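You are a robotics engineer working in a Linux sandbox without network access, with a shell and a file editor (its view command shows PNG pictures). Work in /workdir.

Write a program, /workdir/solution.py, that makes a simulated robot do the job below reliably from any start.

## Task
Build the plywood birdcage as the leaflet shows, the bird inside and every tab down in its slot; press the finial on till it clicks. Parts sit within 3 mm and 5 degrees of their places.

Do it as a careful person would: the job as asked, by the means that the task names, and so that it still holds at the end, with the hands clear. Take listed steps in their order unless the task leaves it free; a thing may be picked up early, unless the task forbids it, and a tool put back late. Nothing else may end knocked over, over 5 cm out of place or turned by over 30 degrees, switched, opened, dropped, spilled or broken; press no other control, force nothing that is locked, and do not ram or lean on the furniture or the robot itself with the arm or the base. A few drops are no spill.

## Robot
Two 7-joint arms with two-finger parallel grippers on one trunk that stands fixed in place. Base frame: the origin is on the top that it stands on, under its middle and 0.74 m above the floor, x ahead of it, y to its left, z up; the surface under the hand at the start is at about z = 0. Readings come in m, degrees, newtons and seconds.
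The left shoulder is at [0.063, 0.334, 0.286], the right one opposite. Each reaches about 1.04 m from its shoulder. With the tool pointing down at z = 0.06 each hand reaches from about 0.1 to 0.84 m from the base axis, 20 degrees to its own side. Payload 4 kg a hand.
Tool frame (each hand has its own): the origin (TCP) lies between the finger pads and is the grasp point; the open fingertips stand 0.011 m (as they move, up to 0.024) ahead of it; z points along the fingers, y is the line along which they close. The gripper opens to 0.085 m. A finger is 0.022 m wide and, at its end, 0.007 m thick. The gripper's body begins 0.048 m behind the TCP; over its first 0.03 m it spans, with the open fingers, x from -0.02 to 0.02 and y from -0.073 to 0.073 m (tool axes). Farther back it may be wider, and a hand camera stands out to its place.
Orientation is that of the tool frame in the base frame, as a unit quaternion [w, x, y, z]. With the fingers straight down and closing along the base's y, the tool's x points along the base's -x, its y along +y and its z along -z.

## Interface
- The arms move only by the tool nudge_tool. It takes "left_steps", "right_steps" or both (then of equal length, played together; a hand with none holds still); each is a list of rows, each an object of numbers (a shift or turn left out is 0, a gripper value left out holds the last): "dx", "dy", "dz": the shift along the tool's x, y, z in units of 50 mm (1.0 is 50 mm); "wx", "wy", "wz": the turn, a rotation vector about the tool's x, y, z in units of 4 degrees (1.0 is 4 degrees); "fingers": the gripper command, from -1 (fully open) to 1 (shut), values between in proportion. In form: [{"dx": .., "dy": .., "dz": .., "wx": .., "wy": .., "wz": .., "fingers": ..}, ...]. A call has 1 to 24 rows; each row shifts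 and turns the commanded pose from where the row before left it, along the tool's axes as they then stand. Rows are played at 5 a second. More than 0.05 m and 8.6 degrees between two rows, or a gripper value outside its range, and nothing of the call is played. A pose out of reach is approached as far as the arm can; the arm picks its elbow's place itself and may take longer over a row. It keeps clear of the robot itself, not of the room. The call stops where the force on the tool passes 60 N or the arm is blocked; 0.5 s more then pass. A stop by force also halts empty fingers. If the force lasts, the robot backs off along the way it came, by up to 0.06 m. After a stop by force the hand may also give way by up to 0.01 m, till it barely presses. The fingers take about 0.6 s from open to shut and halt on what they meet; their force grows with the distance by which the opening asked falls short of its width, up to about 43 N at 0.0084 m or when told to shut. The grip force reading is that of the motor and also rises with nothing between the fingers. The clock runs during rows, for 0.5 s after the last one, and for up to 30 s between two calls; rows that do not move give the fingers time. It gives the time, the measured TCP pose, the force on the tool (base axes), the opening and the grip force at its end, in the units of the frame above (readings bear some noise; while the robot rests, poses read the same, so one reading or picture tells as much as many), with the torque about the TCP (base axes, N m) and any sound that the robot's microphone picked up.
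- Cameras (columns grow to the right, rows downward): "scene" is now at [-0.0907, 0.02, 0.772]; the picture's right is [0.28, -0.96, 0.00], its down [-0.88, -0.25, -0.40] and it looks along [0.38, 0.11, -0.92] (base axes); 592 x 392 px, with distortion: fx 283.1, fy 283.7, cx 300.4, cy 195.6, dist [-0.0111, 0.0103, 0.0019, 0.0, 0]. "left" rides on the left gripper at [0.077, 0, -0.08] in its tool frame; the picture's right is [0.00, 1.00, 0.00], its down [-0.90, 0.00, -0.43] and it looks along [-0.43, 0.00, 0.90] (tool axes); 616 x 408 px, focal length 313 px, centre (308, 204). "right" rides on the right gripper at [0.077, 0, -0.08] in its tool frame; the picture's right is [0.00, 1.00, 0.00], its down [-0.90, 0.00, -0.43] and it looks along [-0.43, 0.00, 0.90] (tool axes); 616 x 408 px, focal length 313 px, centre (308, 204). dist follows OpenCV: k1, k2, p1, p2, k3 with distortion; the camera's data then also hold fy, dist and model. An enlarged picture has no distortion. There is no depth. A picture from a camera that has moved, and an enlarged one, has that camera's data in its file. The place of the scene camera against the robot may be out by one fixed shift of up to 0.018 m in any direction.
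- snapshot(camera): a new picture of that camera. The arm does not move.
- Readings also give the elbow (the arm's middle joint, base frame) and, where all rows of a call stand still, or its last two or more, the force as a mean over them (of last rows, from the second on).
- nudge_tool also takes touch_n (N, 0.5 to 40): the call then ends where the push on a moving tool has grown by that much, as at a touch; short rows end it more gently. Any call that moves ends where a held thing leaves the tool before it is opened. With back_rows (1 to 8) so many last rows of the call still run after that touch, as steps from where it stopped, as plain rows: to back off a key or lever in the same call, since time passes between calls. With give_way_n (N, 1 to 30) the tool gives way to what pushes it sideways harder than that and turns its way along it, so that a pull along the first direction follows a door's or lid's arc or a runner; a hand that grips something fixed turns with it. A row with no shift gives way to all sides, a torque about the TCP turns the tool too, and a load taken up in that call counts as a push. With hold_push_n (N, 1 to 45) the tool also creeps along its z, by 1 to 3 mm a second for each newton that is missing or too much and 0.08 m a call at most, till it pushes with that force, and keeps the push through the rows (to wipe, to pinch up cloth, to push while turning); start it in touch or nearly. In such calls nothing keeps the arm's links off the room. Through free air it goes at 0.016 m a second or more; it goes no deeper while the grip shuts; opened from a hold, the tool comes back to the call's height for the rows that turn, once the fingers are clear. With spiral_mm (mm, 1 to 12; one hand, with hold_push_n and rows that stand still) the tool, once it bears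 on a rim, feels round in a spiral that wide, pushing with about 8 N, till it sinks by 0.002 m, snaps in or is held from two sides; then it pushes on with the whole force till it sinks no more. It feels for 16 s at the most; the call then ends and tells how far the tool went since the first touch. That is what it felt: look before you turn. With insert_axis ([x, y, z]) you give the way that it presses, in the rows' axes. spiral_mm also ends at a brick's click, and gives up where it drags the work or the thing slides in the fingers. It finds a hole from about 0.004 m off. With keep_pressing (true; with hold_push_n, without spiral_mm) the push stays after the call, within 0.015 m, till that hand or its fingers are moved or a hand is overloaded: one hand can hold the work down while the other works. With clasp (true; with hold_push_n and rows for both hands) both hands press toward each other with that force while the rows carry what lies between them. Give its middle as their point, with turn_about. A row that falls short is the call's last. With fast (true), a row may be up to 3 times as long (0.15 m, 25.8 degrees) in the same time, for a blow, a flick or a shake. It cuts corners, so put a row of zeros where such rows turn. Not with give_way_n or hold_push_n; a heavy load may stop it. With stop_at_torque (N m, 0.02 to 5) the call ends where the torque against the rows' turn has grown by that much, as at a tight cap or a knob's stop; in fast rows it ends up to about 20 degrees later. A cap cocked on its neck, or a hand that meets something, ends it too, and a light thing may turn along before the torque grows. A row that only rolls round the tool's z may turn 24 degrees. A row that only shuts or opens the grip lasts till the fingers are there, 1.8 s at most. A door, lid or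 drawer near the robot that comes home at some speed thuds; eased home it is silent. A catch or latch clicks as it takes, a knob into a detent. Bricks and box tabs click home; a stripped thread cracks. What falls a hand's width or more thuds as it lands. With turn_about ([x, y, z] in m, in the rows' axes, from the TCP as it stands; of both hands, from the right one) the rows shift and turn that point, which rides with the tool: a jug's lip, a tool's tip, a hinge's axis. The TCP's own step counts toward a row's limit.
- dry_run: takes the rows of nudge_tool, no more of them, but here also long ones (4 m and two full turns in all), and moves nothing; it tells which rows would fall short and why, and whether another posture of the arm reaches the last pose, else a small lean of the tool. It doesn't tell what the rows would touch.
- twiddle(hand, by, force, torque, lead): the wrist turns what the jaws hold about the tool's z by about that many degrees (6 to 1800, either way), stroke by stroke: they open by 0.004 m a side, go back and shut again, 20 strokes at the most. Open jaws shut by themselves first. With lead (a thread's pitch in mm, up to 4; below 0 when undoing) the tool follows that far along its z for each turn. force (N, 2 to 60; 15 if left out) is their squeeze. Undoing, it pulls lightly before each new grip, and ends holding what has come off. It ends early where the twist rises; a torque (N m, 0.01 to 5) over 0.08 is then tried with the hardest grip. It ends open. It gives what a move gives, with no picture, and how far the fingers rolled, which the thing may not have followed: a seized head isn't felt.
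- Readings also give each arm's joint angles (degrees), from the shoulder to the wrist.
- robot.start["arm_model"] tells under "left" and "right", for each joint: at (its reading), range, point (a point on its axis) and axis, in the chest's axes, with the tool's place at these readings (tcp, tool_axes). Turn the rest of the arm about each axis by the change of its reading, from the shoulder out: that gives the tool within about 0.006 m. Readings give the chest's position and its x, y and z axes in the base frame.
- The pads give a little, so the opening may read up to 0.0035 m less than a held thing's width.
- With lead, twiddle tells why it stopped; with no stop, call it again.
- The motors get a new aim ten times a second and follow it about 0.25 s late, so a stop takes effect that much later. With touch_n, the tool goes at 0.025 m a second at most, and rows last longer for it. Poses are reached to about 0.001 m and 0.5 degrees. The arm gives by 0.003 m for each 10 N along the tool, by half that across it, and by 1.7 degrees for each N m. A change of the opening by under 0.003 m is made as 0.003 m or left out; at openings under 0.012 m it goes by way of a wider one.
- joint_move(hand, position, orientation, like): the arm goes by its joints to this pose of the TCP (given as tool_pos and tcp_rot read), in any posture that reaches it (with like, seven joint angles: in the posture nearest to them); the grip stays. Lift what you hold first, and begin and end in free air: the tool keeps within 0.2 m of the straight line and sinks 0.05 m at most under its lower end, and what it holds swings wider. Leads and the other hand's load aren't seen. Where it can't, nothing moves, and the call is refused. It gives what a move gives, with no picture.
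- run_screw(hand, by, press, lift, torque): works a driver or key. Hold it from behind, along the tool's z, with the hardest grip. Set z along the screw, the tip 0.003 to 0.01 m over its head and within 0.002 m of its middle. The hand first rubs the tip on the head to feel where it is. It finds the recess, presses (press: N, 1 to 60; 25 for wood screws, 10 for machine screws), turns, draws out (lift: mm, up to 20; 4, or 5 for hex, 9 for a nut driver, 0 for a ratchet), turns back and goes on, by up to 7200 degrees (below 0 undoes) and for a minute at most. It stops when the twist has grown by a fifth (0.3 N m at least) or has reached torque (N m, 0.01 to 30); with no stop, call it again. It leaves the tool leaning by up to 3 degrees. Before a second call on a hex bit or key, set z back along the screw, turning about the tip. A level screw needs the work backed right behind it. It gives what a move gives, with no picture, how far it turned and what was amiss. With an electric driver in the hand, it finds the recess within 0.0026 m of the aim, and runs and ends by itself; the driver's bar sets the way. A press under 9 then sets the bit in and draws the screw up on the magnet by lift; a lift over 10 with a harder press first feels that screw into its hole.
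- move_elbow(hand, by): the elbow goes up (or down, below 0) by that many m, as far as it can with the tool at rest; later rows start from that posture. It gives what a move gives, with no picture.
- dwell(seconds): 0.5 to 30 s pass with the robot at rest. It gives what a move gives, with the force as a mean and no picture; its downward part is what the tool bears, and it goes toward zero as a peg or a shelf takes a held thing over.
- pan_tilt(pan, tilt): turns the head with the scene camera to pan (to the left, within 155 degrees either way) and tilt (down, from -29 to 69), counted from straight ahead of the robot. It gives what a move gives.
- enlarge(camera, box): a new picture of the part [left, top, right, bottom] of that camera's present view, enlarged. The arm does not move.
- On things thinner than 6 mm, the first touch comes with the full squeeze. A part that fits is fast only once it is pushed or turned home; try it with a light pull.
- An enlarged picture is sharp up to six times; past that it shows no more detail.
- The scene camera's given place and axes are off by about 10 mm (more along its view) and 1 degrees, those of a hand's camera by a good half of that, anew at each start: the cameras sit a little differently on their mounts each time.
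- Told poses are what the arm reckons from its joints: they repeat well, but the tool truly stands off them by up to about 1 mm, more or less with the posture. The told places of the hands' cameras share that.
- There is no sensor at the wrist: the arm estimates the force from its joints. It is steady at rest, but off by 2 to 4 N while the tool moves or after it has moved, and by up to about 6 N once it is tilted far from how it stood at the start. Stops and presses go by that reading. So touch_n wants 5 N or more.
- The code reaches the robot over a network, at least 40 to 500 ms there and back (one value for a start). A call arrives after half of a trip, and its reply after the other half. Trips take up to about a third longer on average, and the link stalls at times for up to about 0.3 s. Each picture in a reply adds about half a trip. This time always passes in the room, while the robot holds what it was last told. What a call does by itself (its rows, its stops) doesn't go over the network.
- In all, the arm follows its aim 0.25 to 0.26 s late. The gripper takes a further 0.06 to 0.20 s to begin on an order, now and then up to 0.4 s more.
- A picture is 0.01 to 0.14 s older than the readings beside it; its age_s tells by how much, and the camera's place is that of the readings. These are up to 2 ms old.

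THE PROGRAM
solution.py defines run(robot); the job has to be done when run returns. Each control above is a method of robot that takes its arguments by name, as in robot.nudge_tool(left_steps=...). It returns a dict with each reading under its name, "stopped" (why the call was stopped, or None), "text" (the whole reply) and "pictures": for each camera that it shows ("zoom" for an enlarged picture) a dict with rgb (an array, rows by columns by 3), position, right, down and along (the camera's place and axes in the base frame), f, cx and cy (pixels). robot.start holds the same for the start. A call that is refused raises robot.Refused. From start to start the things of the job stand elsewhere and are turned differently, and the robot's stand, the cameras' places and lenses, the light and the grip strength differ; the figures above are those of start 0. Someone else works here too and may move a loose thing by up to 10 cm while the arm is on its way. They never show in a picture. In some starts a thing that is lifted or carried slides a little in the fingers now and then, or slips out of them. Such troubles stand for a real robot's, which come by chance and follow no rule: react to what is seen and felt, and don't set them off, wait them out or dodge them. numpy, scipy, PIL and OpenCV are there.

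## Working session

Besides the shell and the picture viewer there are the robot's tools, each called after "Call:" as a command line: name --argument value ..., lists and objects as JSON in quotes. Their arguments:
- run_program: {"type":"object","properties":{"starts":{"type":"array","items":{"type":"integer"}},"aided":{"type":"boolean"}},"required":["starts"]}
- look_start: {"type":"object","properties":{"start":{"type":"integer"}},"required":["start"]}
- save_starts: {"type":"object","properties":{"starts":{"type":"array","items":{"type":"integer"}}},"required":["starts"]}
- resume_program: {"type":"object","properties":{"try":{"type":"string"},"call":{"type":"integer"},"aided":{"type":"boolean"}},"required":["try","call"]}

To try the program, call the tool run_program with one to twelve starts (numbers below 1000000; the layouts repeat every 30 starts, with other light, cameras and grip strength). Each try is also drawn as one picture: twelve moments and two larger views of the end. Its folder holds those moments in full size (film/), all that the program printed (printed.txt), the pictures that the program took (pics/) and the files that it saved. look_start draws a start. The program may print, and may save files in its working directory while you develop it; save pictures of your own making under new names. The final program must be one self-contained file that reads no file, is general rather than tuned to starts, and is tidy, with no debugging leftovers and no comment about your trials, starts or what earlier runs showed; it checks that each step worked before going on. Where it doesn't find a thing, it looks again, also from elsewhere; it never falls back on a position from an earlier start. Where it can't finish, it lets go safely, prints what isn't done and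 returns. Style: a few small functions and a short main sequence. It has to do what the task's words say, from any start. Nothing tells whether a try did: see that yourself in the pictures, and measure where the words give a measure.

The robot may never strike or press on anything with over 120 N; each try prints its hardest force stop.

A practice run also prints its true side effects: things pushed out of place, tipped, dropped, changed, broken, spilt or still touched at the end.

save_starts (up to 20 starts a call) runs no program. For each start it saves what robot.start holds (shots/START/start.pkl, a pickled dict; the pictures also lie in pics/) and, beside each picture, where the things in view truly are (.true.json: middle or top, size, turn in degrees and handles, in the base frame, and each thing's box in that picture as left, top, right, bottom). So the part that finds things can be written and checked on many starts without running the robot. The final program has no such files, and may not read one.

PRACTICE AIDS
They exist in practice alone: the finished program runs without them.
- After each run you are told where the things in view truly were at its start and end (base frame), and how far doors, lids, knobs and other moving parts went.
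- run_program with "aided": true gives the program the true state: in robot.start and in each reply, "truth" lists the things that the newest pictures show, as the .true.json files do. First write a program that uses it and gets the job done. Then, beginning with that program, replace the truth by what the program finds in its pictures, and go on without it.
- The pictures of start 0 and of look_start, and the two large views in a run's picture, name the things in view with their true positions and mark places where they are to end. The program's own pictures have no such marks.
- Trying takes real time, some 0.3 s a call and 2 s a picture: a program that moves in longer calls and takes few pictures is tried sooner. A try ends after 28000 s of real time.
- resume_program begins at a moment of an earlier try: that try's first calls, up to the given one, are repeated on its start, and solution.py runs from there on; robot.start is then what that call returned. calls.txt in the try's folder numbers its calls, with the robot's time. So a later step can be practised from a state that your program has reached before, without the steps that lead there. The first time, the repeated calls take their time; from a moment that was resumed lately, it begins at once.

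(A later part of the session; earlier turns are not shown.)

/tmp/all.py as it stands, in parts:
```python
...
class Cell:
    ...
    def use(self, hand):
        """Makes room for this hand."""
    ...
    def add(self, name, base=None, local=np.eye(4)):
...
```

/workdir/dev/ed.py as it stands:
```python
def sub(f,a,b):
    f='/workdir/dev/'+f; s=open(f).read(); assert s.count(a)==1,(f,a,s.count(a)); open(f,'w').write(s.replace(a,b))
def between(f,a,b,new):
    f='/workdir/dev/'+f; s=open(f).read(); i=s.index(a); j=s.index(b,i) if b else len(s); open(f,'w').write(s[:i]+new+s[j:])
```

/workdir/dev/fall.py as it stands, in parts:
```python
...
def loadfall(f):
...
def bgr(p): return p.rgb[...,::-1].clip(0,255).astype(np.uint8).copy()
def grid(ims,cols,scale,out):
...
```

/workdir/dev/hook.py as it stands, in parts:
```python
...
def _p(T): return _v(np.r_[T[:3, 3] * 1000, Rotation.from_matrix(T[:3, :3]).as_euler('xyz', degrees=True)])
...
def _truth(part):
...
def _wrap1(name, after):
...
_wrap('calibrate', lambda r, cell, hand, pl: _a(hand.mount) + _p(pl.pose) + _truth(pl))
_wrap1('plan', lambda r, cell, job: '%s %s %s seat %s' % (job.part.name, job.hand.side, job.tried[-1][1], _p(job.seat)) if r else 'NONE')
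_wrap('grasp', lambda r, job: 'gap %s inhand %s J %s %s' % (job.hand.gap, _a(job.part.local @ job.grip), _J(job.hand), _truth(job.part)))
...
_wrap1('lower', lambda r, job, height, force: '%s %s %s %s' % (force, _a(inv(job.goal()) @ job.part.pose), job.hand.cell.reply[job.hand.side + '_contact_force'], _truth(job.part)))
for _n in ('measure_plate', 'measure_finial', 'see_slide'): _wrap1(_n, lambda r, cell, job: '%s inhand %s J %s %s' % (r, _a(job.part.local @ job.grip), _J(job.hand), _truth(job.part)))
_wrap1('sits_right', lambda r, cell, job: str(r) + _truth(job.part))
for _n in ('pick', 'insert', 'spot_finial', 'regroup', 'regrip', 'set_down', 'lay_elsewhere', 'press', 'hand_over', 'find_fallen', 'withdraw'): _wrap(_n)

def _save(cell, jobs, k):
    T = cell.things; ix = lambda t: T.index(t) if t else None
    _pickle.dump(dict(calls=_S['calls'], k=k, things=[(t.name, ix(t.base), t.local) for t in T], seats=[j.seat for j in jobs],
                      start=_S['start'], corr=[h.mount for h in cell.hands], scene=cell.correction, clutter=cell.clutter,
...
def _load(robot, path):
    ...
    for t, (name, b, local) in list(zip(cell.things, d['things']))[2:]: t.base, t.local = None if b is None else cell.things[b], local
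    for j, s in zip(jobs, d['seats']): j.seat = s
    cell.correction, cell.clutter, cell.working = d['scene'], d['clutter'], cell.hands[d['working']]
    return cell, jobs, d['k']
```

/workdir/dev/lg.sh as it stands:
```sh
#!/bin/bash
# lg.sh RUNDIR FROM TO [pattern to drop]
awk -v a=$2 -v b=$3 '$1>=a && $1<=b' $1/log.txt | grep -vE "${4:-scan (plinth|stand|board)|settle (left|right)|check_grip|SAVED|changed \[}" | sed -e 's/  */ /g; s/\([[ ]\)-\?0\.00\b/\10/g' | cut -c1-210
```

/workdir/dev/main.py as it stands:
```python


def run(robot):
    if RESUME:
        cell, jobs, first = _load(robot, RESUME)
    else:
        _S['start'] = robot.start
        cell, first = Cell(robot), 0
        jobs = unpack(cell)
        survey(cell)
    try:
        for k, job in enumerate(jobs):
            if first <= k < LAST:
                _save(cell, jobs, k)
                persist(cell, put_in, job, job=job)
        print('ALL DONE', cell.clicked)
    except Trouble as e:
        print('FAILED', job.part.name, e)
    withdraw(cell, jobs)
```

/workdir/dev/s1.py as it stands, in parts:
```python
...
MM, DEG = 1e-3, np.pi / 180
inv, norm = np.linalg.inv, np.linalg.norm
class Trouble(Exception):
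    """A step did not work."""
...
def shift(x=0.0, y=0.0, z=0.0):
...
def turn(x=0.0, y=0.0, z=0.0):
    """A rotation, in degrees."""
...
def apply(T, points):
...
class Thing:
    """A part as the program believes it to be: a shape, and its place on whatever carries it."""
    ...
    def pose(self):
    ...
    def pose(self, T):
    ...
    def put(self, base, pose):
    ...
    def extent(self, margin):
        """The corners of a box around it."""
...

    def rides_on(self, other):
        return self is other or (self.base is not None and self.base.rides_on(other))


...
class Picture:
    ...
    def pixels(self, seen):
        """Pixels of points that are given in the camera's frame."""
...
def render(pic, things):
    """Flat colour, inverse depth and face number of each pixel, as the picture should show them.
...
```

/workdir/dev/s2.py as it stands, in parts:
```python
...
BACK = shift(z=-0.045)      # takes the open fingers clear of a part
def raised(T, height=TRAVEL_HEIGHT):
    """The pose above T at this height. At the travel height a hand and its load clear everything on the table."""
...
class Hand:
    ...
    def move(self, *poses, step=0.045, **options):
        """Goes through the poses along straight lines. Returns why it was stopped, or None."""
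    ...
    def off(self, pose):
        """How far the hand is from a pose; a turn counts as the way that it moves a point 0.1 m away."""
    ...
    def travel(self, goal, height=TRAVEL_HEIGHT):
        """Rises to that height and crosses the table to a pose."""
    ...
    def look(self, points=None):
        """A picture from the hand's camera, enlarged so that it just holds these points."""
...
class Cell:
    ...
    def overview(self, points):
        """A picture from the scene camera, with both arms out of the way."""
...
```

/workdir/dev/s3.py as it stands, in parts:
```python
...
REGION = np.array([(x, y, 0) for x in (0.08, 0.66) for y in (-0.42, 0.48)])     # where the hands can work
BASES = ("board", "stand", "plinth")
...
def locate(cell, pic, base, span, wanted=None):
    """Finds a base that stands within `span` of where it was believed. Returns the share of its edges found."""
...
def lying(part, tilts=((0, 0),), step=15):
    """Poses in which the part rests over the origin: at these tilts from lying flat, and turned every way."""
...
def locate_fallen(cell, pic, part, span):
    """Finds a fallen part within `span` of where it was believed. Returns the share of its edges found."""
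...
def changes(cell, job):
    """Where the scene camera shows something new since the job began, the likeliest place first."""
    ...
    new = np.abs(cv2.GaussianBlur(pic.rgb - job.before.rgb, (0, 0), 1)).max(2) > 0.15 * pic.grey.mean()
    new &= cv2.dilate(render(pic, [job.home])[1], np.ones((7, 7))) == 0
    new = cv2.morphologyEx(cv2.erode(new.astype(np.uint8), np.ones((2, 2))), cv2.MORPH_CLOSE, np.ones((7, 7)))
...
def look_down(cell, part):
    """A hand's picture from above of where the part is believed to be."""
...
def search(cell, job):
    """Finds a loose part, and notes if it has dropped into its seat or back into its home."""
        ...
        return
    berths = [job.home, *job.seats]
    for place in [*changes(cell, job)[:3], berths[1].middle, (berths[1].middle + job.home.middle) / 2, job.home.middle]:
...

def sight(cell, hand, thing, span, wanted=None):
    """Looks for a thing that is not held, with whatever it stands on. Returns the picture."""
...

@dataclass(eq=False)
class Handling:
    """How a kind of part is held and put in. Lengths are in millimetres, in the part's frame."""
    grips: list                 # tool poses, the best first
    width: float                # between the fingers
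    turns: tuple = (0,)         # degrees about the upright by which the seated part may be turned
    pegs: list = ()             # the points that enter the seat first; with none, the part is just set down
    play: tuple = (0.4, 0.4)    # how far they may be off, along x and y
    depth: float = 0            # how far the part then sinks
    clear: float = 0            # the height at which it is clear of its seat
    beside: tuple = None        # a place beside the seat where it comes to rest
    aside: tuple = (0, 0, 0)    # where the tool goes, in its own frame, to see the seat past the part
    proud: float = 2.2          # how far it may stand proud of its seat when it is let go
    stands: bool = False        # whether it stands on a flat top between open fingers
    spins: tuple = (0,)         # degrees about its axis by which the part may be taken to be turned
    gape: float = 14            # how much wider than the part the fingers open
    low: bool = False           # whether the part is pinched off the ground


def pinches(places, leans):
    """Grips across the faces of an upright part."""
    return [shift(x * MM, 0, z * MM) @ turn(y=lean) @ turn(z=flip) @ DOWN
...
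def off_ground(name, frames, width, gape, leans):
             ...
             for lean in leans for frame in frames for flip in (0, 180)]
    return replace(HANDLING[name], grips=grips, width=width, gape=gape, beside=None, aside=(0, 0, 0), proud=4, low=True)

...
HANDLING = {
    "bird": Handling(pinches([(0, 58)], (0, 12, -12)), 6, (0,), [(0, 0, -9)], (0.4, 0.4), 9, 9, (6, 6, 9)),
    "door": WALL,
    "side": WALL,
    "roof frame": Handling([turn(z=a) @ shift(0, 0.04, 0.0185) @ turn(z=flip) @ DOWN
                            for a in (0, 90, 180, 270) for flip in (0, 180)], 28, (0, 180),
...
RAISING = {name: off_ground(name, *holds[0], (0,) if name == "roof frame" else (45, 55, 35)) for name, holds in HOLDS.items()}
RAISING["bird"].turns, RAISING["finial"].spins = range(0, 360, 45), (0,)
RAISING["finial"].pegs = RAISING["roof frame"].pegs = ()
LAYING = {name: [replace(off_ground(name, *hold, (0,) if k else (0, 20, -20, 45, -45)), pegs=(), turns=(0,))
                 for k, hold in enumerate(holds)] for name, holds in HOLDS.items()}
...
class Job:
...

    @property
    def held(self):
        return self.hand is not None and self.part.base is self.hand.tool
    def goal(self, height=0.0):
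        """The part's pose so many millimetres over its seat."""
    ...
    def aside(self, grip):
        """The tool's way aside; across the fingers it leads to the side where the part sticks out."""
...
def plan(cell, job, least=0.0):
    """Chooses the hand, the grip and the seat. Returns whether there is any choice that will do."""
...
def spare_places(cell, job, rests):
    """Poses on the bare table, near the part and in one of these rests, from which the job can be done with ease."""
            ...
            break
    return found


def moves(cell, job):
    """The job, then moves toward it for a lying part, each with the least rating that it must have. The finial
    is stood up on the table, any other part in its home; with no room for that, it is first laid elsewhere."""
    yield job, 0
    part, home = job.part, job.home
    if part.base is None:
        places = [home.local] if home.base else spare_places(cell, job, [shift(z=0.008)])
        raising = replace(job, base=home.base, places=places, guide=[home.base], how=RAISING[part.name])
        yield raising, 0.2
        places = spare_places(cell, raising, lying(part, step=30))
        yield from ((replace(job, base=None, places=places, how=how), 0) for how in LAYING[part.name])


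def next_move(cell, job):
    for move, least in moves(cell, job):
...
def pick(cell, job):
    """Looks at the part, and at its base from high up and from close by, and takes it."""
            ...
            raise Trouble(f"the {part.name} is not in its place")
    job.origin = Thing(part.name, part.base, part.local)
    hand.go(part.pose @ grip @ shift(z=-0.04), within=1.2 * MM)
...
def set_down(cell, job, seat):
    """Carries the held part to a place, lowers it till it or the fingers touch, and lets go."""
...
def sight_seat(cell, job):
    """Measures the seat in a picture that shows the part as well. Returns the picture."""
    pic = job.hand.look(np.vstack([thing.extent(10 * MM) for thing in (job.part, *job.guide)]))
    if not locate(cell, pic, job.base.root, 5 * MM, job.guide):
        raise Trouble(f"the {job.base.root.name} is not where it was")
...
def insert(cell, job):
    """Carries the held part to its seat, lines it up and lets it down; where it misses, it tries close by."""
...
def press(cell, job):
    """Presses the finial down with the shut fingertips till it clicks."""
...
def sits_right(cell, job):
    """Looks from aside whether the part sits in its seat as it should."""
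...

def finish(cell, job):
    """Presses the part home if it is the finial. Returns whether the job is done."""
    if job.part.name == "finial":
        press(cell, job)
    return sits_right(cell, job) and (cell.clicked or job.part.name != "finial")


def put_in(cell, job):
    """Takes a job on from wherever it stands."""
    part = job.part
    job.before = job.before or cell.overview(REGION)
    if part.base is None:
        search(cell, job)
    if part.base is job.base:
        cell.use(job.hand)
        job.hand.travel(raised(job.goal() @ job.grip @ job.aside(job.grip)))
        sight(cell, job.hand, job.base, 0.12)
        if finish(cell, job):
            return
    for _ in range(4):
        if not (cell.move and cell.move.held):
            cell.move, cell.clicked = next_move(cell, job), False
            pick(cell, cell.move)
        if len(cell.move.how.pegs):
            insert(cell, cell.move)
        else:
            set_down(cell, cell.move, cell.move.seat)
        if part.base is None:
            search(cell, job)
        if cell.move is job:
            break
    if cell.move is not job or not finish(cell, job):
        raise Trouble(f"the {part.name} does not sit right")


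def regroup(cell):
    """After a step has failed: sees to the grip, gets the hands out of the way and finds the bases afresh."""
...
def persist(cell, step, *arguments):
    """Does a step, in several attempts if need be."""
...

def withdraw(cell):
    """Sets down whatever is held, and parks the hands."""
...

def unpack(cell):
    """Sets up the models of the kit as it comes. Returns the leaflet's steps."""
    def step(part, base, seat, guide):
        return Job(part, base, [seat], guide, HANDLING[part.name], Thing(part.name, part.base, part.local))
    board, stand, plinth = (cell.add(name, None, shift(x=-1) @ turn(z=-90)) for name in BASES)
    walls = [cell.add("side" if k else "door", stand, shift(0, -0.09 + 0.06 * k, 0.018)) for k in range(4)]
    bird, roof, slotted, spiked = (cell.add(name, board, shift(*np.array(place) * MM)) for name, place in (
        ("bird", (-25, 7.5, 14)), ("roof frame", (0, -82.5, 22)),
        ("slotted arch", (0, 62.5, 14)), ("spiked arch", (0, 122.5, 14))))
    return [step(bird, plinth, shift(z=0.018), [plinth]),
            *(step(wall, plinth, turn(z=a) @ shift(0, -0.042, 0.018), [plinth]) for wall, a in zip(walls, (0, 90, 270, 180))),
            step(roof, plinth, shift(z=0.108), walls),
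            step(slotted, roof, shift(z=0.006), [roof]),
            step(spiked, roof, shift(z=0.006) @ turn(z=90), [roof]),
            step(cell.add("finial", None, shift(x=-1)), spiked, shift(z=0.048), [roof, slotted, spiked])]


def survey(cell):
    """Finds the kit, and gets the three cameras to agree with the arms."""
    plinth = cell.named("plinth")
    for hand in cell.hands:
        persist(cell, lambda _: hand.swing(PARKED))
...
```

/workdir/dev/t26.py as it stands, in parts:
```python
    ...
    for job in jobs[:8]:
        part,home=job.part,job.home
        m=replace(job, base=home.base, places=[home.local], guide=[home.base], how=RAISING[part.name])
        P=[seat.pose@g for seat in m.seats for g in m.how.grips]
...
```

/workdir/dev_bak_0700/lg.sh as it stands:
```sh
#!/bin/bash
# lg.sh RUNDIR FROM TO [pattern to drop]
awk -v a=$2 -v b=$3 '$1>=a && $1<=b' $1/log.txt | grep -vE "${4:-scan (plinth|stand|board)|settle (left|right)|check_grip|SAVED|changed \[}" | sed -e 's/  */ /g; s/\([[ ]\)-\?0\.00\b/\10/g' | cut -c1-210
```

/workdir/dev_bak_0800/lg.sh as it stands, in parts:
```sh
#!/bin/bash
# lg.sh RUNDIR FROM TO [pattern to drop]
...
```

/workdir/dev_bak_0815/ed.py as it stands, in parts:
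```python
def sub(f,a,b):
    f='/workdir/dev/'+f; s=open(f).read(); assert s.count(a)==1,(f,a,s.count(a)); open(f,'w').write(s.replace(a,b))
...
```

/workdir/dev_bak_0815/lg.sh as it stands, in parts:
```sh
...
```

```bash
cd /workdir; python3 - <<'EOF'
exec(open('/workdir/dev/ed.py').read())
sub('s1.py','''    def rides_on(self, other):''','''    def at(self, base, local):
        """A stand-in for this thing at another place."""
        return Thing(self.name, base, local)

    def coincides(self, other):
        return norm((self.pose - other.pose)[:3, 3]) < 6 * MM and abs(self.pose[:3, 0] @ other.pose[:3, 0]) > 0.99

    def rides_on(self, other):''')
between('s3.py','@dataclass(eq=False)\nclass Job','    @property\n    def held','''@dataclass(eq=False)
class Job:
    """A part, the places where it may go, and the way chosen to put it there."""
    part: Thing
    places: list                # stand-ins for the part
    guide: list                 # the things by which the seat is sighted, if not by its base
    how: Handling
    berths: list = ()           # all the places that hold such a part up, its home first
    before: Picture = None      # the table as the job began
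    tried: list = field(default_factory=list)

    def __post_init__(self):
        self.seats = [place.at(place.base, place.local @ turn(z=a)) for place in self.places for a in self.how.turns]
        self.opening = (self.how.width + self.how.gape) * MM
        self.hand = self.grip = self.seat = self.origin = None

    @property
    def base(self):
        return self.seat.base

''')
sub('s3.py','''    pic = job.hand.look(np.vstack([thing.extent(10 * MM) for thing in (job.part, *job.guide)]))
    if not locate(cell, pic, job.base.root, 5 * MM, job.guide):''','''    guide = job.guide or [job.base]
    pic = job.hand.look(np.vstack([thing.extent(10 * MM) for thing in (job.part, *guide)]))
    if not locate(cell, pic, job.base.root, 5 * MM, guide):''')
sub('s3.py','''    return found


def moves''','''    return [part.at(None, T) for T in found]


def vacant(cell, job):
    return [berth for berth in job.berths if not any(thing.coincides(berth) for thing in cell.things[5:] if thing is not job.part)]


def moves''')
between('s3.py','def moves','def next_move','''def moves(cell, job):
    """The job, then moves toward it for a lying part, each with the least rating that it must have. The finial
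    is stood up on the table, any other part in a berth; with no room for that, it is first laid elsewhere."""
    yield job, 0
    part = job.part
    if part.base is None:
        places = vacant(cell, job) or spare_places(cell, job, [shift(z=0.008)])
        raising = replace(job, places=places, guide=[], how=RAISING[part.name])
        yield raising, 0.2
        places = spare_places(cell, raising, lying(part, step=30))
        yield from ((replace(job, places=places, how=how), 0) for how in LAYING[part.name])


''')
between('s3.py','def unpack','def survey','''def unpack(cell):
    """Sets up the models of the kit as it comes. Returns the leaflet's steps."""
    def step(part, base, seat, guide=()):
        return Job(part, [part.at(base, seat)], guide, HANDLING[part.name])
    board, stand, plinth = (cell.add(name, None, shift(x=-1) @ turn(z=-90)) for name in BASES)
    walls = [cell.add("side" if k else "door", stand, shift(0, -0.09 + 0.06 * k, 0.018)) for k in range(4)]
    bird, roof, slotted, spiked = (cell.add(name, board, shift(*np.array(place) * MM)) for name, place in (
        ("bird", (-25, 7.5, 14)), ("roof frame", (0, -82.5, 22)),
        ("slotted arch", (0, 62.5, 14)), ("spiked arch", (0, 122.5, 14))))
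    jobs = [step(bird, plinth, shift(z=0.018)),
            *(step(wall, plinth, turn(z=a) @ shift(0, -0.042, 0.018)) for wall, a in zip(walls, (0, 90, 270, 180))),
            step(roof, plinth, shift(z=0.108), walls),
            step(slotted, roof, shift(z=0.006)),
            step(spiked, roof, shift(z=0.006) @ turn(z=90))]
    for job in jobs:
        alike = [job] + [other for other in jobs if other is not job and other.how.pegs is job.how.pegs]
        job.berths = [job.part.at(place.base, place.local) for other in alike for place in (other.part, *other.places)]
    return jobs + [step(cell.add("finial", None, shift(x=-1)), spiked, shift(z=0.048), [roof, slotted, spiked])]


''')
between('s3.py','    berths = [job.home, *job.seats]','def sight(','''    home, seat = job.berths[:2]
    for place in [*changes(cell, job)[:3], seat.middle, (seat.middle + home.middle) / 2, home.middle]:
        part.pose = shift(*place - part.middle) @ part.pose
        if locate_fallen(cell, look_down(cell, part), part, 0.03):
            for berth in filter(part.coincides, job.berths):
                part.put(berth.base, berth.pose)
            return
    part.put(home.base, home.pose)
    raise Trouble(f"the {part.name} was not found")


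''')
sub('s3.py','render(pic, [job.home])','render(pic, job.berths[:1])')
between('s3.py','def put_in','def regroup','''def put_in(cell, job):
    """Takes a job on from wherever it stands, through as many moves as it needs."""
    part = job.part
    job.before = job.before or cell.overview(REGION)
    for _ in range(5):
        if part.base is None:
            search(cell, job)
        if part.base is job.places[0].base and part.coincides(job.seat or job.places[0]):
            if job.hand or plan(cell, job):
                cell.use(job.hand)
                job.hand.travel(raised(job.goal() @ job.grip @ job.aside(job.grip)))
                sight(cell, job.hand, job.base, 0.12)
                if finish(cell, job):
                    return
        if not (cell.move and cell.move.held):
            cell.move, cell.clicked = next_move(cell, job), False
            pick(cell, cell.move)
        if len(cell.move.how.pegs):
            insert(cell, cell.move)
        else:
            set_down(cell, cell.move, cell.move.seat)
        if cell.move is job and finish(cell, job):
            return
    raise Trouble(f"the {part.name} does not sit right")


''')
sub('s3.py','''    job.origin = Thing(part.name, part.base, part.local)''','''    job.origin = part.at(part.base, part.local)''')
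EOF
sed -i 's/m=replace(job, base=home.base, places=\[home.local\], guide=\[home.base\], how=RAISING\[part.name\])/m=replace(job, places=vacant(cell,job), how=RAISING[part.name])/; s/part,home=job.part,job.home/part=job.part/' dev/t26.py
(timeout 570 python3 dev/t26.py 0 15 > /tmp/a.txt 2>&1 &  timeout 570 python3 dev/t26.py 15 30 > /tmp/b.txt 2>&1; wait); cat /tmp/a.txt /tmp/b.txt
```

```text
0 1.0/94 1.0/108 1.0/40 1.0/28 1.0/54 1.0/46 1.0/58 1.0/20
1 1.0/74 1.0/106 1.0/26 1.0/16 1.0/48 1.0/48 1.0/32 0.9/18
2 1.0/64 1.0/82 1.0/30 1.0/38 1.0/72 1.0/40 1.0/50 1.0/34
3 1.0/66 1.0/216 1.0/80 1.0/110 1.0/168 1.0/36 1.0/22 1.0/14
4 1.0/94 1.0/278 1.0/142 1.0/120 1.0/132 1.0/40 1.0/26 1.0/20
5 1.0/68 1.0/246 1.0/128 1.0/138 1.0/186 1.0/38 1.0/16 0.8/8
6 1.0/90 1.0/190 1.0/44 1.0/40 1.0/58 1.0/46 1.0/52 1.0/28
7 1.0/88 1.0/170 1.0/42 1.0/22 1.0/42 1.0/36 1.0/48 1.0/38
8 1.0/60 1.0/120 1.0/30 1.0/42 1.0/68 1.0/44 1.0/40 0.6/4
9 1.0/64 1.0/224 1.0/82 1.0/90 1.0/172 1.0/38 1.0/20 0.9/4
10 1.0/70 1.0/104 1.0/44 1.0/84 1.0/124 1.0/40 1.0/26 1.0/8
11 1.0/70 1.0/240 1.0/126 1.0/154 1.0/186 1.0/46 1.0/34 1.0/16
12 1.0/78 1.0/142 1.0/62 1.0/52 1.0/86 1.0/46 1.0/46 1.0/28
13 1.0/68 1.0/150 1.0/50 1.0/24 1.0/46 1.0/24 1.0/66 1.0/32
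14 1.0/64 1.0/262 1.0/150 1.0/162 1.0/200 1.0/40 1.0/20 1.0/14
15 1.0/74 1.0/274 1.0/154 1.0/156 1.0/188 1.0/36 1.0/58 1.0/34
16 1.0/84 1.0/108 1.0/76 1.0/88 1.0/78 1.0/44 1.0/52 1.0/12
17 1.0/76 1.0/130 1.0/84 1.0/120 1.0/160 1.0/46 1.0/50 1.0/12
18 1.0/84 1.0/272 1.0/162 1.0/172 1.0/216 1.0/44 1.0/28 1.0/18
19 1.0/70 1.0/142 1.0/104 1.0/152 1.0/204 1.0/42 1.0/46 1.0/30
20 1.0/84 1.0/232 1.0/82 1.0/86 1.0/180 1.0/38 1.0/40 0.9/14
21 1.0/74 1.0/84 1.0/32 1.0/78 1.0/156 1.0/46 1.0/48 0.9/6
22 1.0/76 1.0/134 1.0/108 1.0/156 1.0/200 1.0/42 1.0/28 1.0/8
23 1.0/42 1.0/90 1.0/32 1.0/40 1.0/62 1.0/28 1.0/38 1.0/18
24 1.0/82 1.0/228 1.0/134 1.0/154 1.0/186 1.0/44 1.0/46 0.9/8
25 1.0/54 1.0/124 1.0/58 1.0/92 1.0/134 0.9/44 1.0/30 1.0/20
26 1.0/60 1.0/214 1.0/104 1.0/116 1.0/138 1.0/36 1.0/24 1.0/24
27 1.0/72 1.0/176 1.0/80 1.0/78 1.0/100 1.0/44 1.0/28 1.0/14
28 1.0/68 1.0/144 1.0/94 1.0/104 1.0/134 0.9/40 1.0/36 1.0/32
29 1.0/84 1.0/106 0.9/40 1.0/62 1.0/102 1.0/46 1.0/52 0.8/8
```

```bash
cd /workdir; python3 - <<'EOF'
exec(open('/workdir/dev/ed.py').read())
sub('s1.py','abs(self.pose[:3, 0] @ other.pose[:3, 0]) > 0.99','self.pose[:3, 0] @ other.pose[:3, 0] > 0.99')
between('s3.py','def vacant','def next_move','''def moves(cell, job):
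    """The job, then moves toward it for a lying part, each with the least rating that it must have. The finial
    is stood up on the table, any other part in a berth; with no room for that, it is first laid elsewhere."""
    yield job, 0
    part, how = job.part, RAISING[job.part.name]
    if part.base is None:
        vacant = [berth for berth in job.berths if all(norm(thing.middle - berth.middle) > 0.02 for thing in cell.things
                                                       if thing is not part and thing.base is not None)]
        places = vacant if len(how.pegs) else job.berths[:2] or spare_places(cell, job, [shift(z=0.008)])
        raising = replace(job, places=places, guide=(), how=how)
        yield raising, 0.2
        places = spare_places(cell, raising, lying(part, step=30))
        yield from ((replace(job, places=places, how=how), 0) for how in LAYING[part.name])


''')
sub('s3.py','''        job.berths = [job.part.at(place.base, place.local) for other in alike for place in (other.part, *other.places)]''',
'''        job.berths = [job.part.at(place.base, place.local @ turn(z=a))
                      for other in alike for place in (other.part, *other.places) for a in (0, 180)]''')
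sub('s3.py','home, seat = job.berths[:2]','home, seat = job.berths[0], job.places[0]')
sub('s3.py','''RAISING["bird"].turns, RAISING["finial"].spins = range(0, 360, 45), (0,)''','''RAISING["bird"].turns, RAISING["finial"].turns, RAISING["finial"].spins = range(0, 180, 45), range(0, 360, 30), (0,)''')
sub('s3.py','''width=width, gape=gape, beside=None, aside=(0, 0, 0), proud=4, low=True)''','''width=width, turns=(0,), beside=None, aside=(0, 0, 0),
                   proud=4, gape=gape, low=True)''')
sub('s3.py',''', pegs=(), turns=(0,))''',''', pegs=())''')
between('s3.py','def finish','def regroup','''def finish(cell, job):
    """Presses the part home if it is the finial, and checks it. Returns whether the job is done."""
    if job.hand.off(job.goal() @ job.grip @ BACK) > 0.02:
        cell.use(job.hand)
        job.hand.travel(raised(job.goal() @ job.grip @ job.aside(job.grip)))
        sight(cell, job.hand, job.base, 0.12)
    if job.part.name == "finial":
        press(cell, job)
    return sits_right(cell, job) and (cell.clicked or job.part.name != "finial")


def put_in(cell, job):
    """Takes a job on from wherever it stands, through as many moves as it needs."""
    part = job.part
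    job.before = job.before or cell.overview(REGION)
    for _ in range(5):
        if part.base is None:
            search(cell, job)
        if not (cell.move and cell.move.held):
            if part.base and any(map(part.coincides, job.seats)) and finish(cell, job):
                return
            cell.move, cell.clicked = next_move(cell, job), False
            pick(cell, cell.move)
        if len(cell.move.how.pegs):
            insert(cell, cell.move)
        else:
            set_down(cell, cell.move, cell.move.seat)
    raise Trouble(f"the {part.name} is not in yet")


''')
# hooks
sub('hook.py',"""_wrap1('plan', lambda r, cell, job: '%s %s %s seat %s' % (job.part.name, job.hand.side, job.tried[-1][1], _p(job.seat)) if r else 'NONE')""",
"""_kind = lambda job: 'job' if job.how is HANDLING[job.part.name] else 'raise' if job.how is RAISING[job.part.name] else 'lay%d' % LAYING[job.part.name].index(job.how)
_wrap1('plan', lambda r, cell, job, *a: '%s %s %s k%s seat %s on %s' % (_kind(job), job.part.name, job.hand.side, job.tried[-1][2], _p(job.seat.pose), job.base and job.base.name) if r else _kind(job) + ' NONE')
_wrap1('changes', lambda r, cell, job: str([p[:2].round(3).tolist() for p in r]))""")
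sub('hook.py',"('measure_plate', 'measure_finial', 'see_slide'): _wrap1(_n, lambda r, cell, job: '%s inhand %s J %s %s' % (r, _a","('measure_plate', 'measure_finial', 'measure_raised'): _wrap1(_n, lambda r, cell, job: 'inhand %s J %s %s' % (_a")
sub('hook.py',"'lay_elsewhere', 'press', 'hand_over', 'find_fallen', 'withdraw'","'search', 'press', 'withdraw'")
sub('hook.py',"_wrap1('sits_right'","_wrap1('carry', lambda r, cell, job, goal: 'at ' + _p(job.hand.pose))\n_wrap1('let_go', lambda r, job, seat: _truth(job.part))\n_wrap1('sits_right'")
sub('hook.py',", seats=[j.seat for j in jobs],",",")
sub('hook.py',"    for j, s in zip(jobs, d['seats']): j.seat = s\n","")
sub('main.py','persist(cell, put_in, job, job=job)','persist(cell, put_in, job)')
sub('main.py','withdraw(cell, jobs)','withdraw(cell)')
EOF
cat >> dev/t26.py <<'EOF'
EOF
cat > dev/t27.py <<'EOF'
exec(open('/workdir/dev/fall.py').read())
# top-down rectified views of the stand and the board, to read off their slots
ims=[]
for s,k,name in ((10,1,'stand'),(3,1,'stand'),(3,0,'board'),(11,6,'board'),(22,0,'board'),(11,0,'board')):
    f=glob.glob(f'/workdir/runs/03[45]_start{s}/fall{k}.pkl')[0]; d=loadfall(f); b=[t for t in d['T'] if t.name==name][0]
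    for pic in d['pics'][:1]:
        x,y=np.meshgrid(np.arange(-70,70,.4),np.arange(150,-150,-.4)); P=np.dstack([x,y,0*x+b.shape.high[2]*1000])*MM
        im=cv2.remap(bgr(pic),pic.pixels(apply(inv(pic.pose)@b.pose,P)).astype(np.float32),None,cv2.INTER_LINEAR); ims.append(im)
grid(ims,6,.75,'/tmp/m.png')
EOF
python3 dev/t27.py; dev/mk.sh - 9
```

```text
(no output)
```

Call:
run_program --starts '[0,3,24]' --aided true

```text
start 0: the program ran to its end; ended at 1362 s after 523 calls; force stops 1, the hardest at 60 N; side effects: none; picture: runs/036_start0/film.png
truly, at the start (base frame, m): cage plinth middle [0.333, 0.126, 0.009], turned -162.0 degrees; cage door middle [0.18, 0.29, 0.06], turned -63.0 degrees; cage side middle [0.234, 0.316, 0.06], turned -63.0 degrees; cage side middle [0.287, 0.343, 0.06], turned -63.0 degrees; cage side middle [0.341, 0.37, 0.06], turned -63.0 degrees; yellow bird middle [0.377, -0.066, 0.04], turned -74.0 degrees; roof frame middle [0.298, -0.116, 0.025], turned -74.0 degrees; slotted arch middle [0.437, -0.076, 0.035], turned -74.0 degrees; spiked arch middle [0.495, -0.059, 0.04], turned -74.0 degrees; yellow finial middle [0.223, 0.053, 0.008], turned 25.0 degrees; parts board middle [0.377, -0.093, 0.011], turned -74.0 degrees; slotted stand middle [0.261, 0.33, 0.009], turned -63.0 degrees; birdcage leaflet middle [0.647, 0.117, 0.133], turned -90.0 degrees; dark arm middle [0.388, -0.268, 0.008], turned 0.0 degrees; button tin middle [0.383, 0.7, 0.008], turned -110.0 degrees; tape dispenser middle [0.678, 0.63, 0.036], turned -76.0 degrees
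truly, at the end (base frame, m): cage plinth middle [0.333, 0.126, 0.009], turned -162.0 degrees; cage door middle [0.293, 0.112, 0.06], turned 108.0 degrees; cage side middle [0.346, 0.086, 0.06], turned 18.0 degrees; cage side middle [0.32, 0.166, 0.06], turned 18.0 degrees; cage side middle [0.373, 0.138, 0.06], turned -72.0 degrees; yellow bird middle [0.333, 0.127, 0.044], turned -72.0 degrees; roof frame middle [0.333, 0.126, 0.111], turned -72.0 degrees; slotted arch middle [0.333, 0.126, 0.135], turned -72.0 degrees; spiked arch middle [0.5, -0.042, 0.016], turned -132.0 degrees; yellow finial middle [0.223, 0.053, 0.008], turned 25.0 degrees; winder foot middle [0.368, -0.573, 0.01], turned -90.0 degrees; ribbon reel middle [0.268, 0.7, 0.008], turned -75.0 degrees; button tin middle [0.383, 0.7, 0.008], turned -110.0 degrees; cross foot middle [0.368, -0.398, 0.01], turned 0.0 degrees; slotted stand middle [0.26, 0.33, 0.009], turned -63.0 degrees; pale arm middle [0.388, -0.333, 0.008], turned 0.0 degrees
truly, parts that move: pink mailer right inner wall turns from 90 (shut) to 0 (open) degrees: 0 at the start, 0 to 0 on the way, 0 at the end; pink mailer right wall top turns from 90 (shut) to 0 (open) degrees: -0 at the start, -0 to -0 on the way, -0 at the end
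Setback: a part slipped out of the left hand.
Setback: the fingers did not get down to the spiked arch.
Setback: the spiked arch is not where it was.
Setback: the left hand was stopped (stopped in row 5 (left hand): the force on the tool changed by as much as was asked; the commanded pose now lies on the row's line, as far along as the tool got).
Setback: the left hand was stopped (stopped in row 7 (left hand): the arm was blocked (forearm on something outside); the commanded pose is now the measured one).
Setback: the spiked arch is not where it was.
Setback: the left hand was stopped (stopped in row 7 (left hand): the arm was blocked (forearm on something outside); the commanded pose is now the measured one).
Setback: the left hand was stopped (stopped in row 1 (left hand): the arm was blocked (hand on something outside); the commanded pose is now the measured one).
Setback: the left hand was stopped (stopped in row 1 (left hand): the arm was blocked (hand on something outside); the commanded pose is now the measured one).
Setback: the left hand was stopped (stopped in row 18 (left hand): the force on the tool passed its limit at 60 N (the readings are from after the stop); the commanded pose is now the measured one).
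Setback: the left hand was stopped (stopped in row 6 (left hand): the arm was blocked; the commanded pose is now the measured one).
Setback: the left hand was stopped (stopped in row 1 (left hand): the arm was blocked (hand on something outside); the commanded pose is now the measured one).
Setback: the left hand was stopped (stopped in row 6 (left hand): the arm was blocked (forearm on something outside); the commanded pose is now the measured one).
Setback: the left hand was stopped (stopped in row 9 (left hand): the arm was blocked (forearm on something outside); the commanded pose is now the measured one).
Setback: the left hand was stopped (stopped in row 10 (left hand): the arm was blocked (hand on something outside); the commanded pose is now the measured one).
FAILED spiked arch too many setbacks

start 3: the program ran to its end; ended at 1526 s after 601 calls; force stops 0; side effects: none; picture: runs/036_start3/film.png
truly, at the start (base frame, m): cage plinth middle [0.268, 0.013, 0.009], turned 155.0 degrees; cage door middle [0.159, 0.269, 0.06], turned -109.0 degrees; cage side middle [0.215, 0.25, 0.06], turned -109.0 degrees; cage side middle [0.272, 0.231, 0.06], turned -109.0 degrees; cage side middle [0.329, 0.211, 0.06], turned -109.0 degrees; yellow bird middle [0.237, -0.172, 0.04], turned -86.0 degrees; roof frame middle [0.149, -0.204, 0.025], turned -86.0 degrees; slotted arch middle [0.294, -0.194, 0.035], turned -86.0 degrees; spiked arch middle [0.354, -0.19, 0.04], turned -86.0 degrees; yellow finial middle [0.461, -0.059, 0.008], turned -44.0 degrees; birdcage leaflet middle [0.595, -0.029, 0.133], turned -90.0 degrees; parts board middle [0.231, -0.198, 0.011], turned -86.0 degrees; dark arm middle [0.338, -0.368, 0.008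], turned 0.0 degrees; slotted stand middle [0.244, 0.24, 0.009], turned -109.0 degrees; masking tape middle [0.623, -0.328, 0.013], turned -90.0 degrees; pale arm middle [0.338, -0.433, 0.008], turned 0.0 degrees
truly, at the end (base frame, m): cage plinth middle [0.225, 0.116, 0.009], turned 160.0 degrees; cage door middle [0.183, 0.255, 0.02], turned 158.0 degrees; cage side middle [0.211, 0.076, 0.06], turned -20.0 degrees; cage side middle [0.239, 0.156, 0.06], turned -20.0 degrees; cage side middle [0.303, 0.21, 0.057], turned -109.0 degrees; yellow bird middle [0.225, 0.117, 0.044], turned -109.0 degrees; roof frame middle [0.315, 0.353, 0.024], turned 63.0 degrees; spiked arch middle [0.327, 0.385, 0.025], turned 32.0 degrees; yellow finial middle [0.369, -0.079, 0.014], turned -107.0 degrees; ribbon reel middle [0.218, 0.6, 0.008], turned -75.0 degrees; button tin middle [0.333, 0.6, 0.008], turned -110.0 degrees; cross foot middle [0.318, -0.498, 0.01], turned 0.0 degrees; winder foot middle [0.318, -0.673, 0.01], turned -90.0 degrees; pale arm middle [0.338, -0.433, 0.008], turned 0.0 degrees; dark arm middle [0.338, -0.368, 0.008], turned 0.0 degrees; skein winder leaflet middle [0.597, -0.673, 0.133], turned -90.0 degrees
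truly, parts that move: pink mailer right outer wall turns from 90 (shut) to 0 (open) degrees: -0 at the start, -0 to -0 on the way, -0 at the end; pink mailer right inner wall turns from 90 (shut) to 0 (open) degrees: 0 at the start, 0 to 0 on the way, 0 at the end; pink mailer right front ear turns from 90 (shut) to 0 (open) degrees: -0 at the start, -0 to -0 on the way, -0 at the end; pink mailer right lid wing turns from 90 (shut) to 0 (open) degrees: 0 at the start, 0 to 0 on the way, 0 at the end
Setback: the finial was missed.
Setback: the plinth is not where it was.
Setback: the plinth is not where it was.
Setback: the plinth is not where it was.
Setback: the plinth is not where it was.
Setback: the plinth is not where it was.
Setback: the plinth is not where it was.
Setback: the plinth is not where it was.
Setback: the plinth is not where it was.
Setback: the plinth is not where it was.
Setback: the plinth is not where it was.
Setback: the plinth is not where it was.
Setback: the plinth is not where it was.
Setback: the plinth is not where it was.
Setback: the plinth is not where it was.
FAILED finial too many setbacks

start 24: the program ran to its end; ended at 1107 s after 646 calls; force stops 0; side effects: none; picture: runs/036_start24/film.png
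truly, at the start (base frame, m): cage plinth middle [0.356, 0.004, 0.009], turned 22.0 degrees; cage door middle [0.228, 0.182, 0.06], turned -94.0 degrees; cage side middle [0.288, 0.178, 0.06], turned -94.0 degrees; cage side middle [0.348, 0.174, 0.06], turned -94.0 degrees; cage side middle [0.408, 0.17, 0.06], turned -94.0 degrees; yellow bird middle [0.348, -0.163, 0.04], turned -84.0 degrees; roof frame middle [0.262, -0.199, 0.025], turned -84.0 degrees; slotted arch middle [0.406, -0.183, 0.035], turned -84.0 degrees; spiked arch middle [0.465, -0.176, 0.04], turned -84.0 degrees; yellow finial middle [0.357, -0.109, 0.008], turned -117.0 degrees; birdcage leaflet middle [0.596, 0.143, 0.133], turned -91.0 degrees; parts board middle [0.344, -0.19, 0.011], turned -84.0 degrees; slotted stand middle [0.318, 0.176, 0.009], turned -94.0 degrees; dark arm middle [0.388, -0.368, 0.008], turned 0.0 degrees; pale arm middle [0.388, -0.433, 0.008], turned 0.0 degrees; masking tape middle [0.673, -0.328, 0.013], turned -90.0 degrees
truly, at the end (base frame, m): cage plinth middle [0.356, 0.005, 0.009], turned 23.0 degrees; cage door middle [0.317, -0.011, 0.06], turned -67.0 degrees; cage side middle [0.372, -0.034, 0.06], turned -157.0 degrees; cage side middle [0.339, 0.043, 0.06], turned -157.0 degrees; cage side middle [0.394, 0.021, 0.06], turned -67.0 degrees; yellow bird middle [0.355, 0.005, 0.044], turned -67.0 degrees; roof frame middle [0.356, 0.005, 0.111], turned -67.0 degrees; slotted arch middle [0.356, 0.005, 0.135], turned -68.0 degrees; spiked arch middle [0.355, 0.005, 0.14], turned -158.0 degrees; yellow finial middle [0.355, 0.005, 0.176], turned 105.0 degrees; ribbon reel middle [0.268, 0.6, 0.008], turned -75.0 degrees; button tin middle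 [0.383, 0.6, 0.008], turned -110.0 degrees; cross foot middle [0.368, -0.498, 0.01], turned 0.0 degrees; winder foot middle [0.368, -0.673, 0.01], turned -90.0 degrees; pink mailer right inner wall middle [0.294, 0.726, 0.002], turned to 0.0 degrees (shut 90.0, open 0.0); pale arm middle [0.388, -0.433, 0.008], turned 0.0 degrees
truly, parts that move: pink mailer right inner wall turns from 90 (shut) to 0 (open) degrees: 0 at the start, 0 to 0 on the way, 0 at the end
Setback: a part slipped out of the right hand.
Setback: a part slipped out of the right hand.
Setback: the finial is not in yet.
ALL DONE True
```

```bash
cd /workdir; grep -n SAVED runs/036_start0/log.txt | tail -2; dev/lg.sh runs/036_start0 270 420 | grep -v "best \(board\|stand\|plinth\)" | head -90
```

```text
216:245   490  SAVED job 6 at call 245
241:274   542  SAVED job 7 at call 274
270 539 lower 7 [0.64 0.28 0.09 -0.08 0.03 -0.11] [-0.7, 0.5, -0.3] TRUE slotted arch-est [-0.77 0.24 -0.77] yaw -72.0 tilt 0 calls 1
272 541 let_go TRUE slotted arch-est [-0.28 -0.29 -0.68] yaw -72.0 tilt 0 calls 2
274 542 scan slotted arch 0.70 [0 0 0 0 0 0]
274 542 fit slotted arch 0.81 [-0.42 -0.03 0.15 -0.05 -0.22 -0.03] -> [333.13 126.10 114.43 -0.07 -0.22 -72.43]
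274 542 sits_right TrueTRUE slotted arch-est [-0.30 0.29 -0.73] yaw -72.0 tilt 0 calls 2
278 552 plan job spiked arch left k0 seat [333.29 125.71 114.28 0 0.01 17.60] on roof frame calls 0
278 552 pick spiked arch
285 566 scan spiked arch 0.75 [0 0 0 0 0 0]
285 566 fit spiked arch 0.87 [-0.10 -0.37 -0.02 -0.01 -0.09 -0.22] -> [495.25 -58.01 14.55 0 -0.10 -74.07]
286 567 grasp spiked arch
289 572 = gap 0.0042 inhand [-0.43 0 0.12 0 0.04 0] J [43, 50, 1, 69, -1, 61, -148] TRUE spiked arch-est [0.83 -0.53 -0.55] yaw -74.0 tilt 0 calls 3
289 572 insert spiked arch
291 578 ! nudge_tool heard: thud | stopped in row 14 (left hand): the held thing left the tool; the commanded pose is now the measured one [[0.1, 0.7, -0.4]] []
291 578 TROUBLE a part slipped out of the left hand
291 578 regroup
299 590 search spiked arch
302 598 changes [[0.477, -0.053], [0.516, -0.001]] calls 3
305 604 best spiked arch [0.89 0.88 0.88 0.88] moved 54.2 [480.60 -24.05 19.86 -92.07 1.85 -132.48]
305 604 plan job NONE calls 0
305 604 plan raise spiked arch right k12 seat [495.26 -55.33 14.02 0 0 -73.70] on board calls 0
305 604 pick spiked arch
310 634 best spiked arch [0.66] moved 2.3 [481.25 -24.20 17.62 -90.97 -0.48 -132.28]
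312 635 grasp spiked arch
313 638 TROUBLE the fingers did not get down to the spiked arch
313 638 TROUBLE the fingers did not get down to the spiked arch
313 638 regroup
321 656 search spiked arch
324 663 changes [[0.635, 0.037], [0.687, -0.083], [0.604, 0.227], [0.699, 0.19], [0.477, -0.058], [0.739, 0.024], [0.688, 0.289], [0.725, 0.135]] calls 3
327 670 best spiked arch [0 0 0 0] moved 0.0 [615.37 54.72 0.44 -90.97 -0.48 -132.28]
327 670 best spiked arch [0.64 0.46 0.39 0.37] moved 53.5 [594.57 37.95 46.84 -90.92 -67.87 -43.46]
327 670 plan job NONE calls 0
327 670 plan raise NONE calls 0
327 670 plan lay0 spiked arch left k2 seat [450.00 174.00 2.00 -90.00 0 0] on None calls 0
327 670 pick spiked arch
334 722 best spiked arch [0] moved 0.0 [594.57 37.95 46.84 -90.92 -67.87 -43.46]
334 722 TROUBLE the spiked arch is not where it was
334 722 regroup
341 739 search spiked arch
343 744 changes [[0.66, 0.013], [0.604, 0.227], [0.699, 0.19], [0.477, -0.058], [0.744, 0.023], [0.216, 0.523], [0.688, 0.289], [0.19, 0.57]] calls 2
348 756 best spiked arch [0 0 0 0] moved 0.0 [641.73 -5.28 0.16 -90.92 -67.87 -43.46]
348 756 best spiked arch [0.45 0.34 0.34 0.33] moved 0.0 [641.73 -5.28 0.16 -90.92 -67.87 -43.46]
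351 793 best spiked arch [0.17 0.16 0 0] moved 0.0 [586.00 208.57 0.16 -90.92 -67.87 -43.46]
351 793 best spiked arch [0.74 0.72 0.71 0.71] moved 55.6 [599.40 230.11 49.60 -76.27 -80.21 -86.75]
351 793 plan job NONE calls 0
351 793 plan raise NONE calls 0
351 793 plan lay0 spiked arch left k3 seat [472.52 227.00 2.00 -90.00 0 60.00] on None calls 0
351 793 pick spiked arch
356 840 TROUBLE the left hand was stopped (stopped in row 5 (left hand): the force on the tool changed by as much as was asked; the commanded pose now lies on the row's line, as far along as the tool got)
356 840 regroup
363 852 search spiked arch
366 859 changes [[0.618, 0.078], [0.696, 0.19], [0.675, 0.316], [0.477, -0.054], [0.744, 0.023], [0.105, 0.521], [0.214, 0.532], [0.153, 0.477], [0.192, 0.498], [0.185, 0.574]] calls 3
369 865 best spiked arch [0.23 0.21 0.20 0.18] moved 0.0 [592.69 70.91 -1.05 -76.27 -80.21 -86.75]
369 865 best spiked arch [0.60 0.58 0.50 0.45] moved 63.9 [619.22 53.14 54.33 -81.47 -72.89 0.16]
369 865 plan job spiked arch left k1 seat [332.03 126.18 113.44 -0.01 -0.01 18.04] on roof frame calls 0
369 865 pick spiked arch
372 901 ! nudge_tool the left forearm leant on something, up to 71 N | hardest press of base, trunk or arm so far: 71 N | stops so far: 1 | stopped in row 7 (left hand): the arm was blocked (forearm on somethin
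372 901 TROUBLE the left hand was stopped (stopped in row 7 (left hand): the arm was blocked (forearm on something outside); the commanded pose is now the measured one)
372 901 regroup
373 902 ! nudge_tool hardest press of base, trunk or arm so far: 71 N | stops so far: 1 [[0.4, -0.1, 0.3]] []
374 903 ! nudge_tool hardest press of base, trunk or arm so far: 71 N | stops so far: 1 [[-0.2, -0.1, 0.8]] []
375 904 ! nudge_tool hardest press of base, trunk or arm so far: 71 N | stops so far: 1 [[0.3, 0.5, 0.3]] []
376 909 ! nudge_tool hardest press of base, trunk or arm so far: 71 N | stops so far: 1 [[-1.0, -0.6, -0.3]] []
377 911 ! joint_move hardest press of base, trunk or arm so far: 71 N | stops so far: 1 [] []
378 913 ! joint_move hardest press of base, trunk or arm so far: 71 N | stops so far: 1 [] []
379 913 search spiked arch
380 918 ! joint_move hardest press of base, trunk or arm so far: 71 N | stops so far: 1 [] []
381 919 ! joint_move hardest press of base, trunk or arm so far: 71 N | stops so far: 1 [] []
382 919 changes [[0.618, 0.078], [0.696, 0.19], [0.675, 0.316], [0.477, -0.054], [0.104, 0.521], [0.215, 0.53], [0.189, 0.487], [0.188, 0.574]] calls 3
383 921 ! joint_move hardest press of base, trunk or arm so far: 71 N | stops so far: 1 [] []
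384 926 ! nudge_tool hardest press of base, trunk or arm so far: 71 N | stops so far: 1 [[-0.1, 1.1, 1.0]] []
385 926 best spiked arch [0.23 0.18 0.17 0] moved 0.0 [621.32 52.72 -1.13 -81.47 -72.89 0.16]
385 926 best spiked arch [0.56 0.54 0.51 0.47] moved 67.5 [625.65 46.01 65.88 -115.00 -71.67 35.89]
385 926 plan job NONE calls 0
385 926 plan raise NONE calls 0
385 926 plan lay0 spiked arch left k2 seat [463.00 177.48 2.00 -90.00 0 30.00] on None calls 0
385 926 pick spiked arch
386 958 ! joint_move hardest press of base, trunk or arm so far: 71 N | stops so far: 1 [] []
387 959 ! nudge_tool hardest press of base, trunk or arm so far: 71 N | stops so far: 1 [[-0.5, 0.1, -0.5]] []
388 963 ! nudge_tool hardest press of base, trunk or arm so far: 71 N | stops so far: 1 [[-0.3, -0.2, -2.3]] []
389 971 ! nudge_tool hardest press of base, trunk or arm so far: 71 N | stops so far: 1 [[-1.0, 0.2, -1.4]] []
390 971 best spiked arch [0] moved 0.0 [625.65 46.01 65.88 -115.00 -71.67 35.89]
390 971 TROUBLE the spiked arch is not where it was
390 971 regroup
391 972 ! nudge_tool hardest press of base, trunk or arm so far: 71 N | stops so far: 1 [[-0.8, 0.4, -1.4]] []
392 974 ! nudge_tool hardest press of base, trunk or arm so far: 71 N | stops so far: 1 [[-0.3, -0.4, -2.4]] []
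393 976 ! nudge_tool hardest press of base, trunk or arm so far: 71 N | stops so far: 1 [[-1.8, 0.8, -2.2]] []
394 981 ! nudge_tool hardest press of base, trunk or arm so far: 71 N | stops so far: 1 [[0.4, 1.2, 0.1]] []
395 983 ! nudge_tool hardest press of base, trunk or arm so far: 71 N | stops so far: 1 [[-0.5, 0.3, -0.7]] []
396 984 ! joint_move hardest press of base, trunk or arm so far: 71 N | stops so far: 1 [] []
397 986 ! joint_move hardest press of base, trunk or arm so far: 71 N | stops so far: 1 [] []
```

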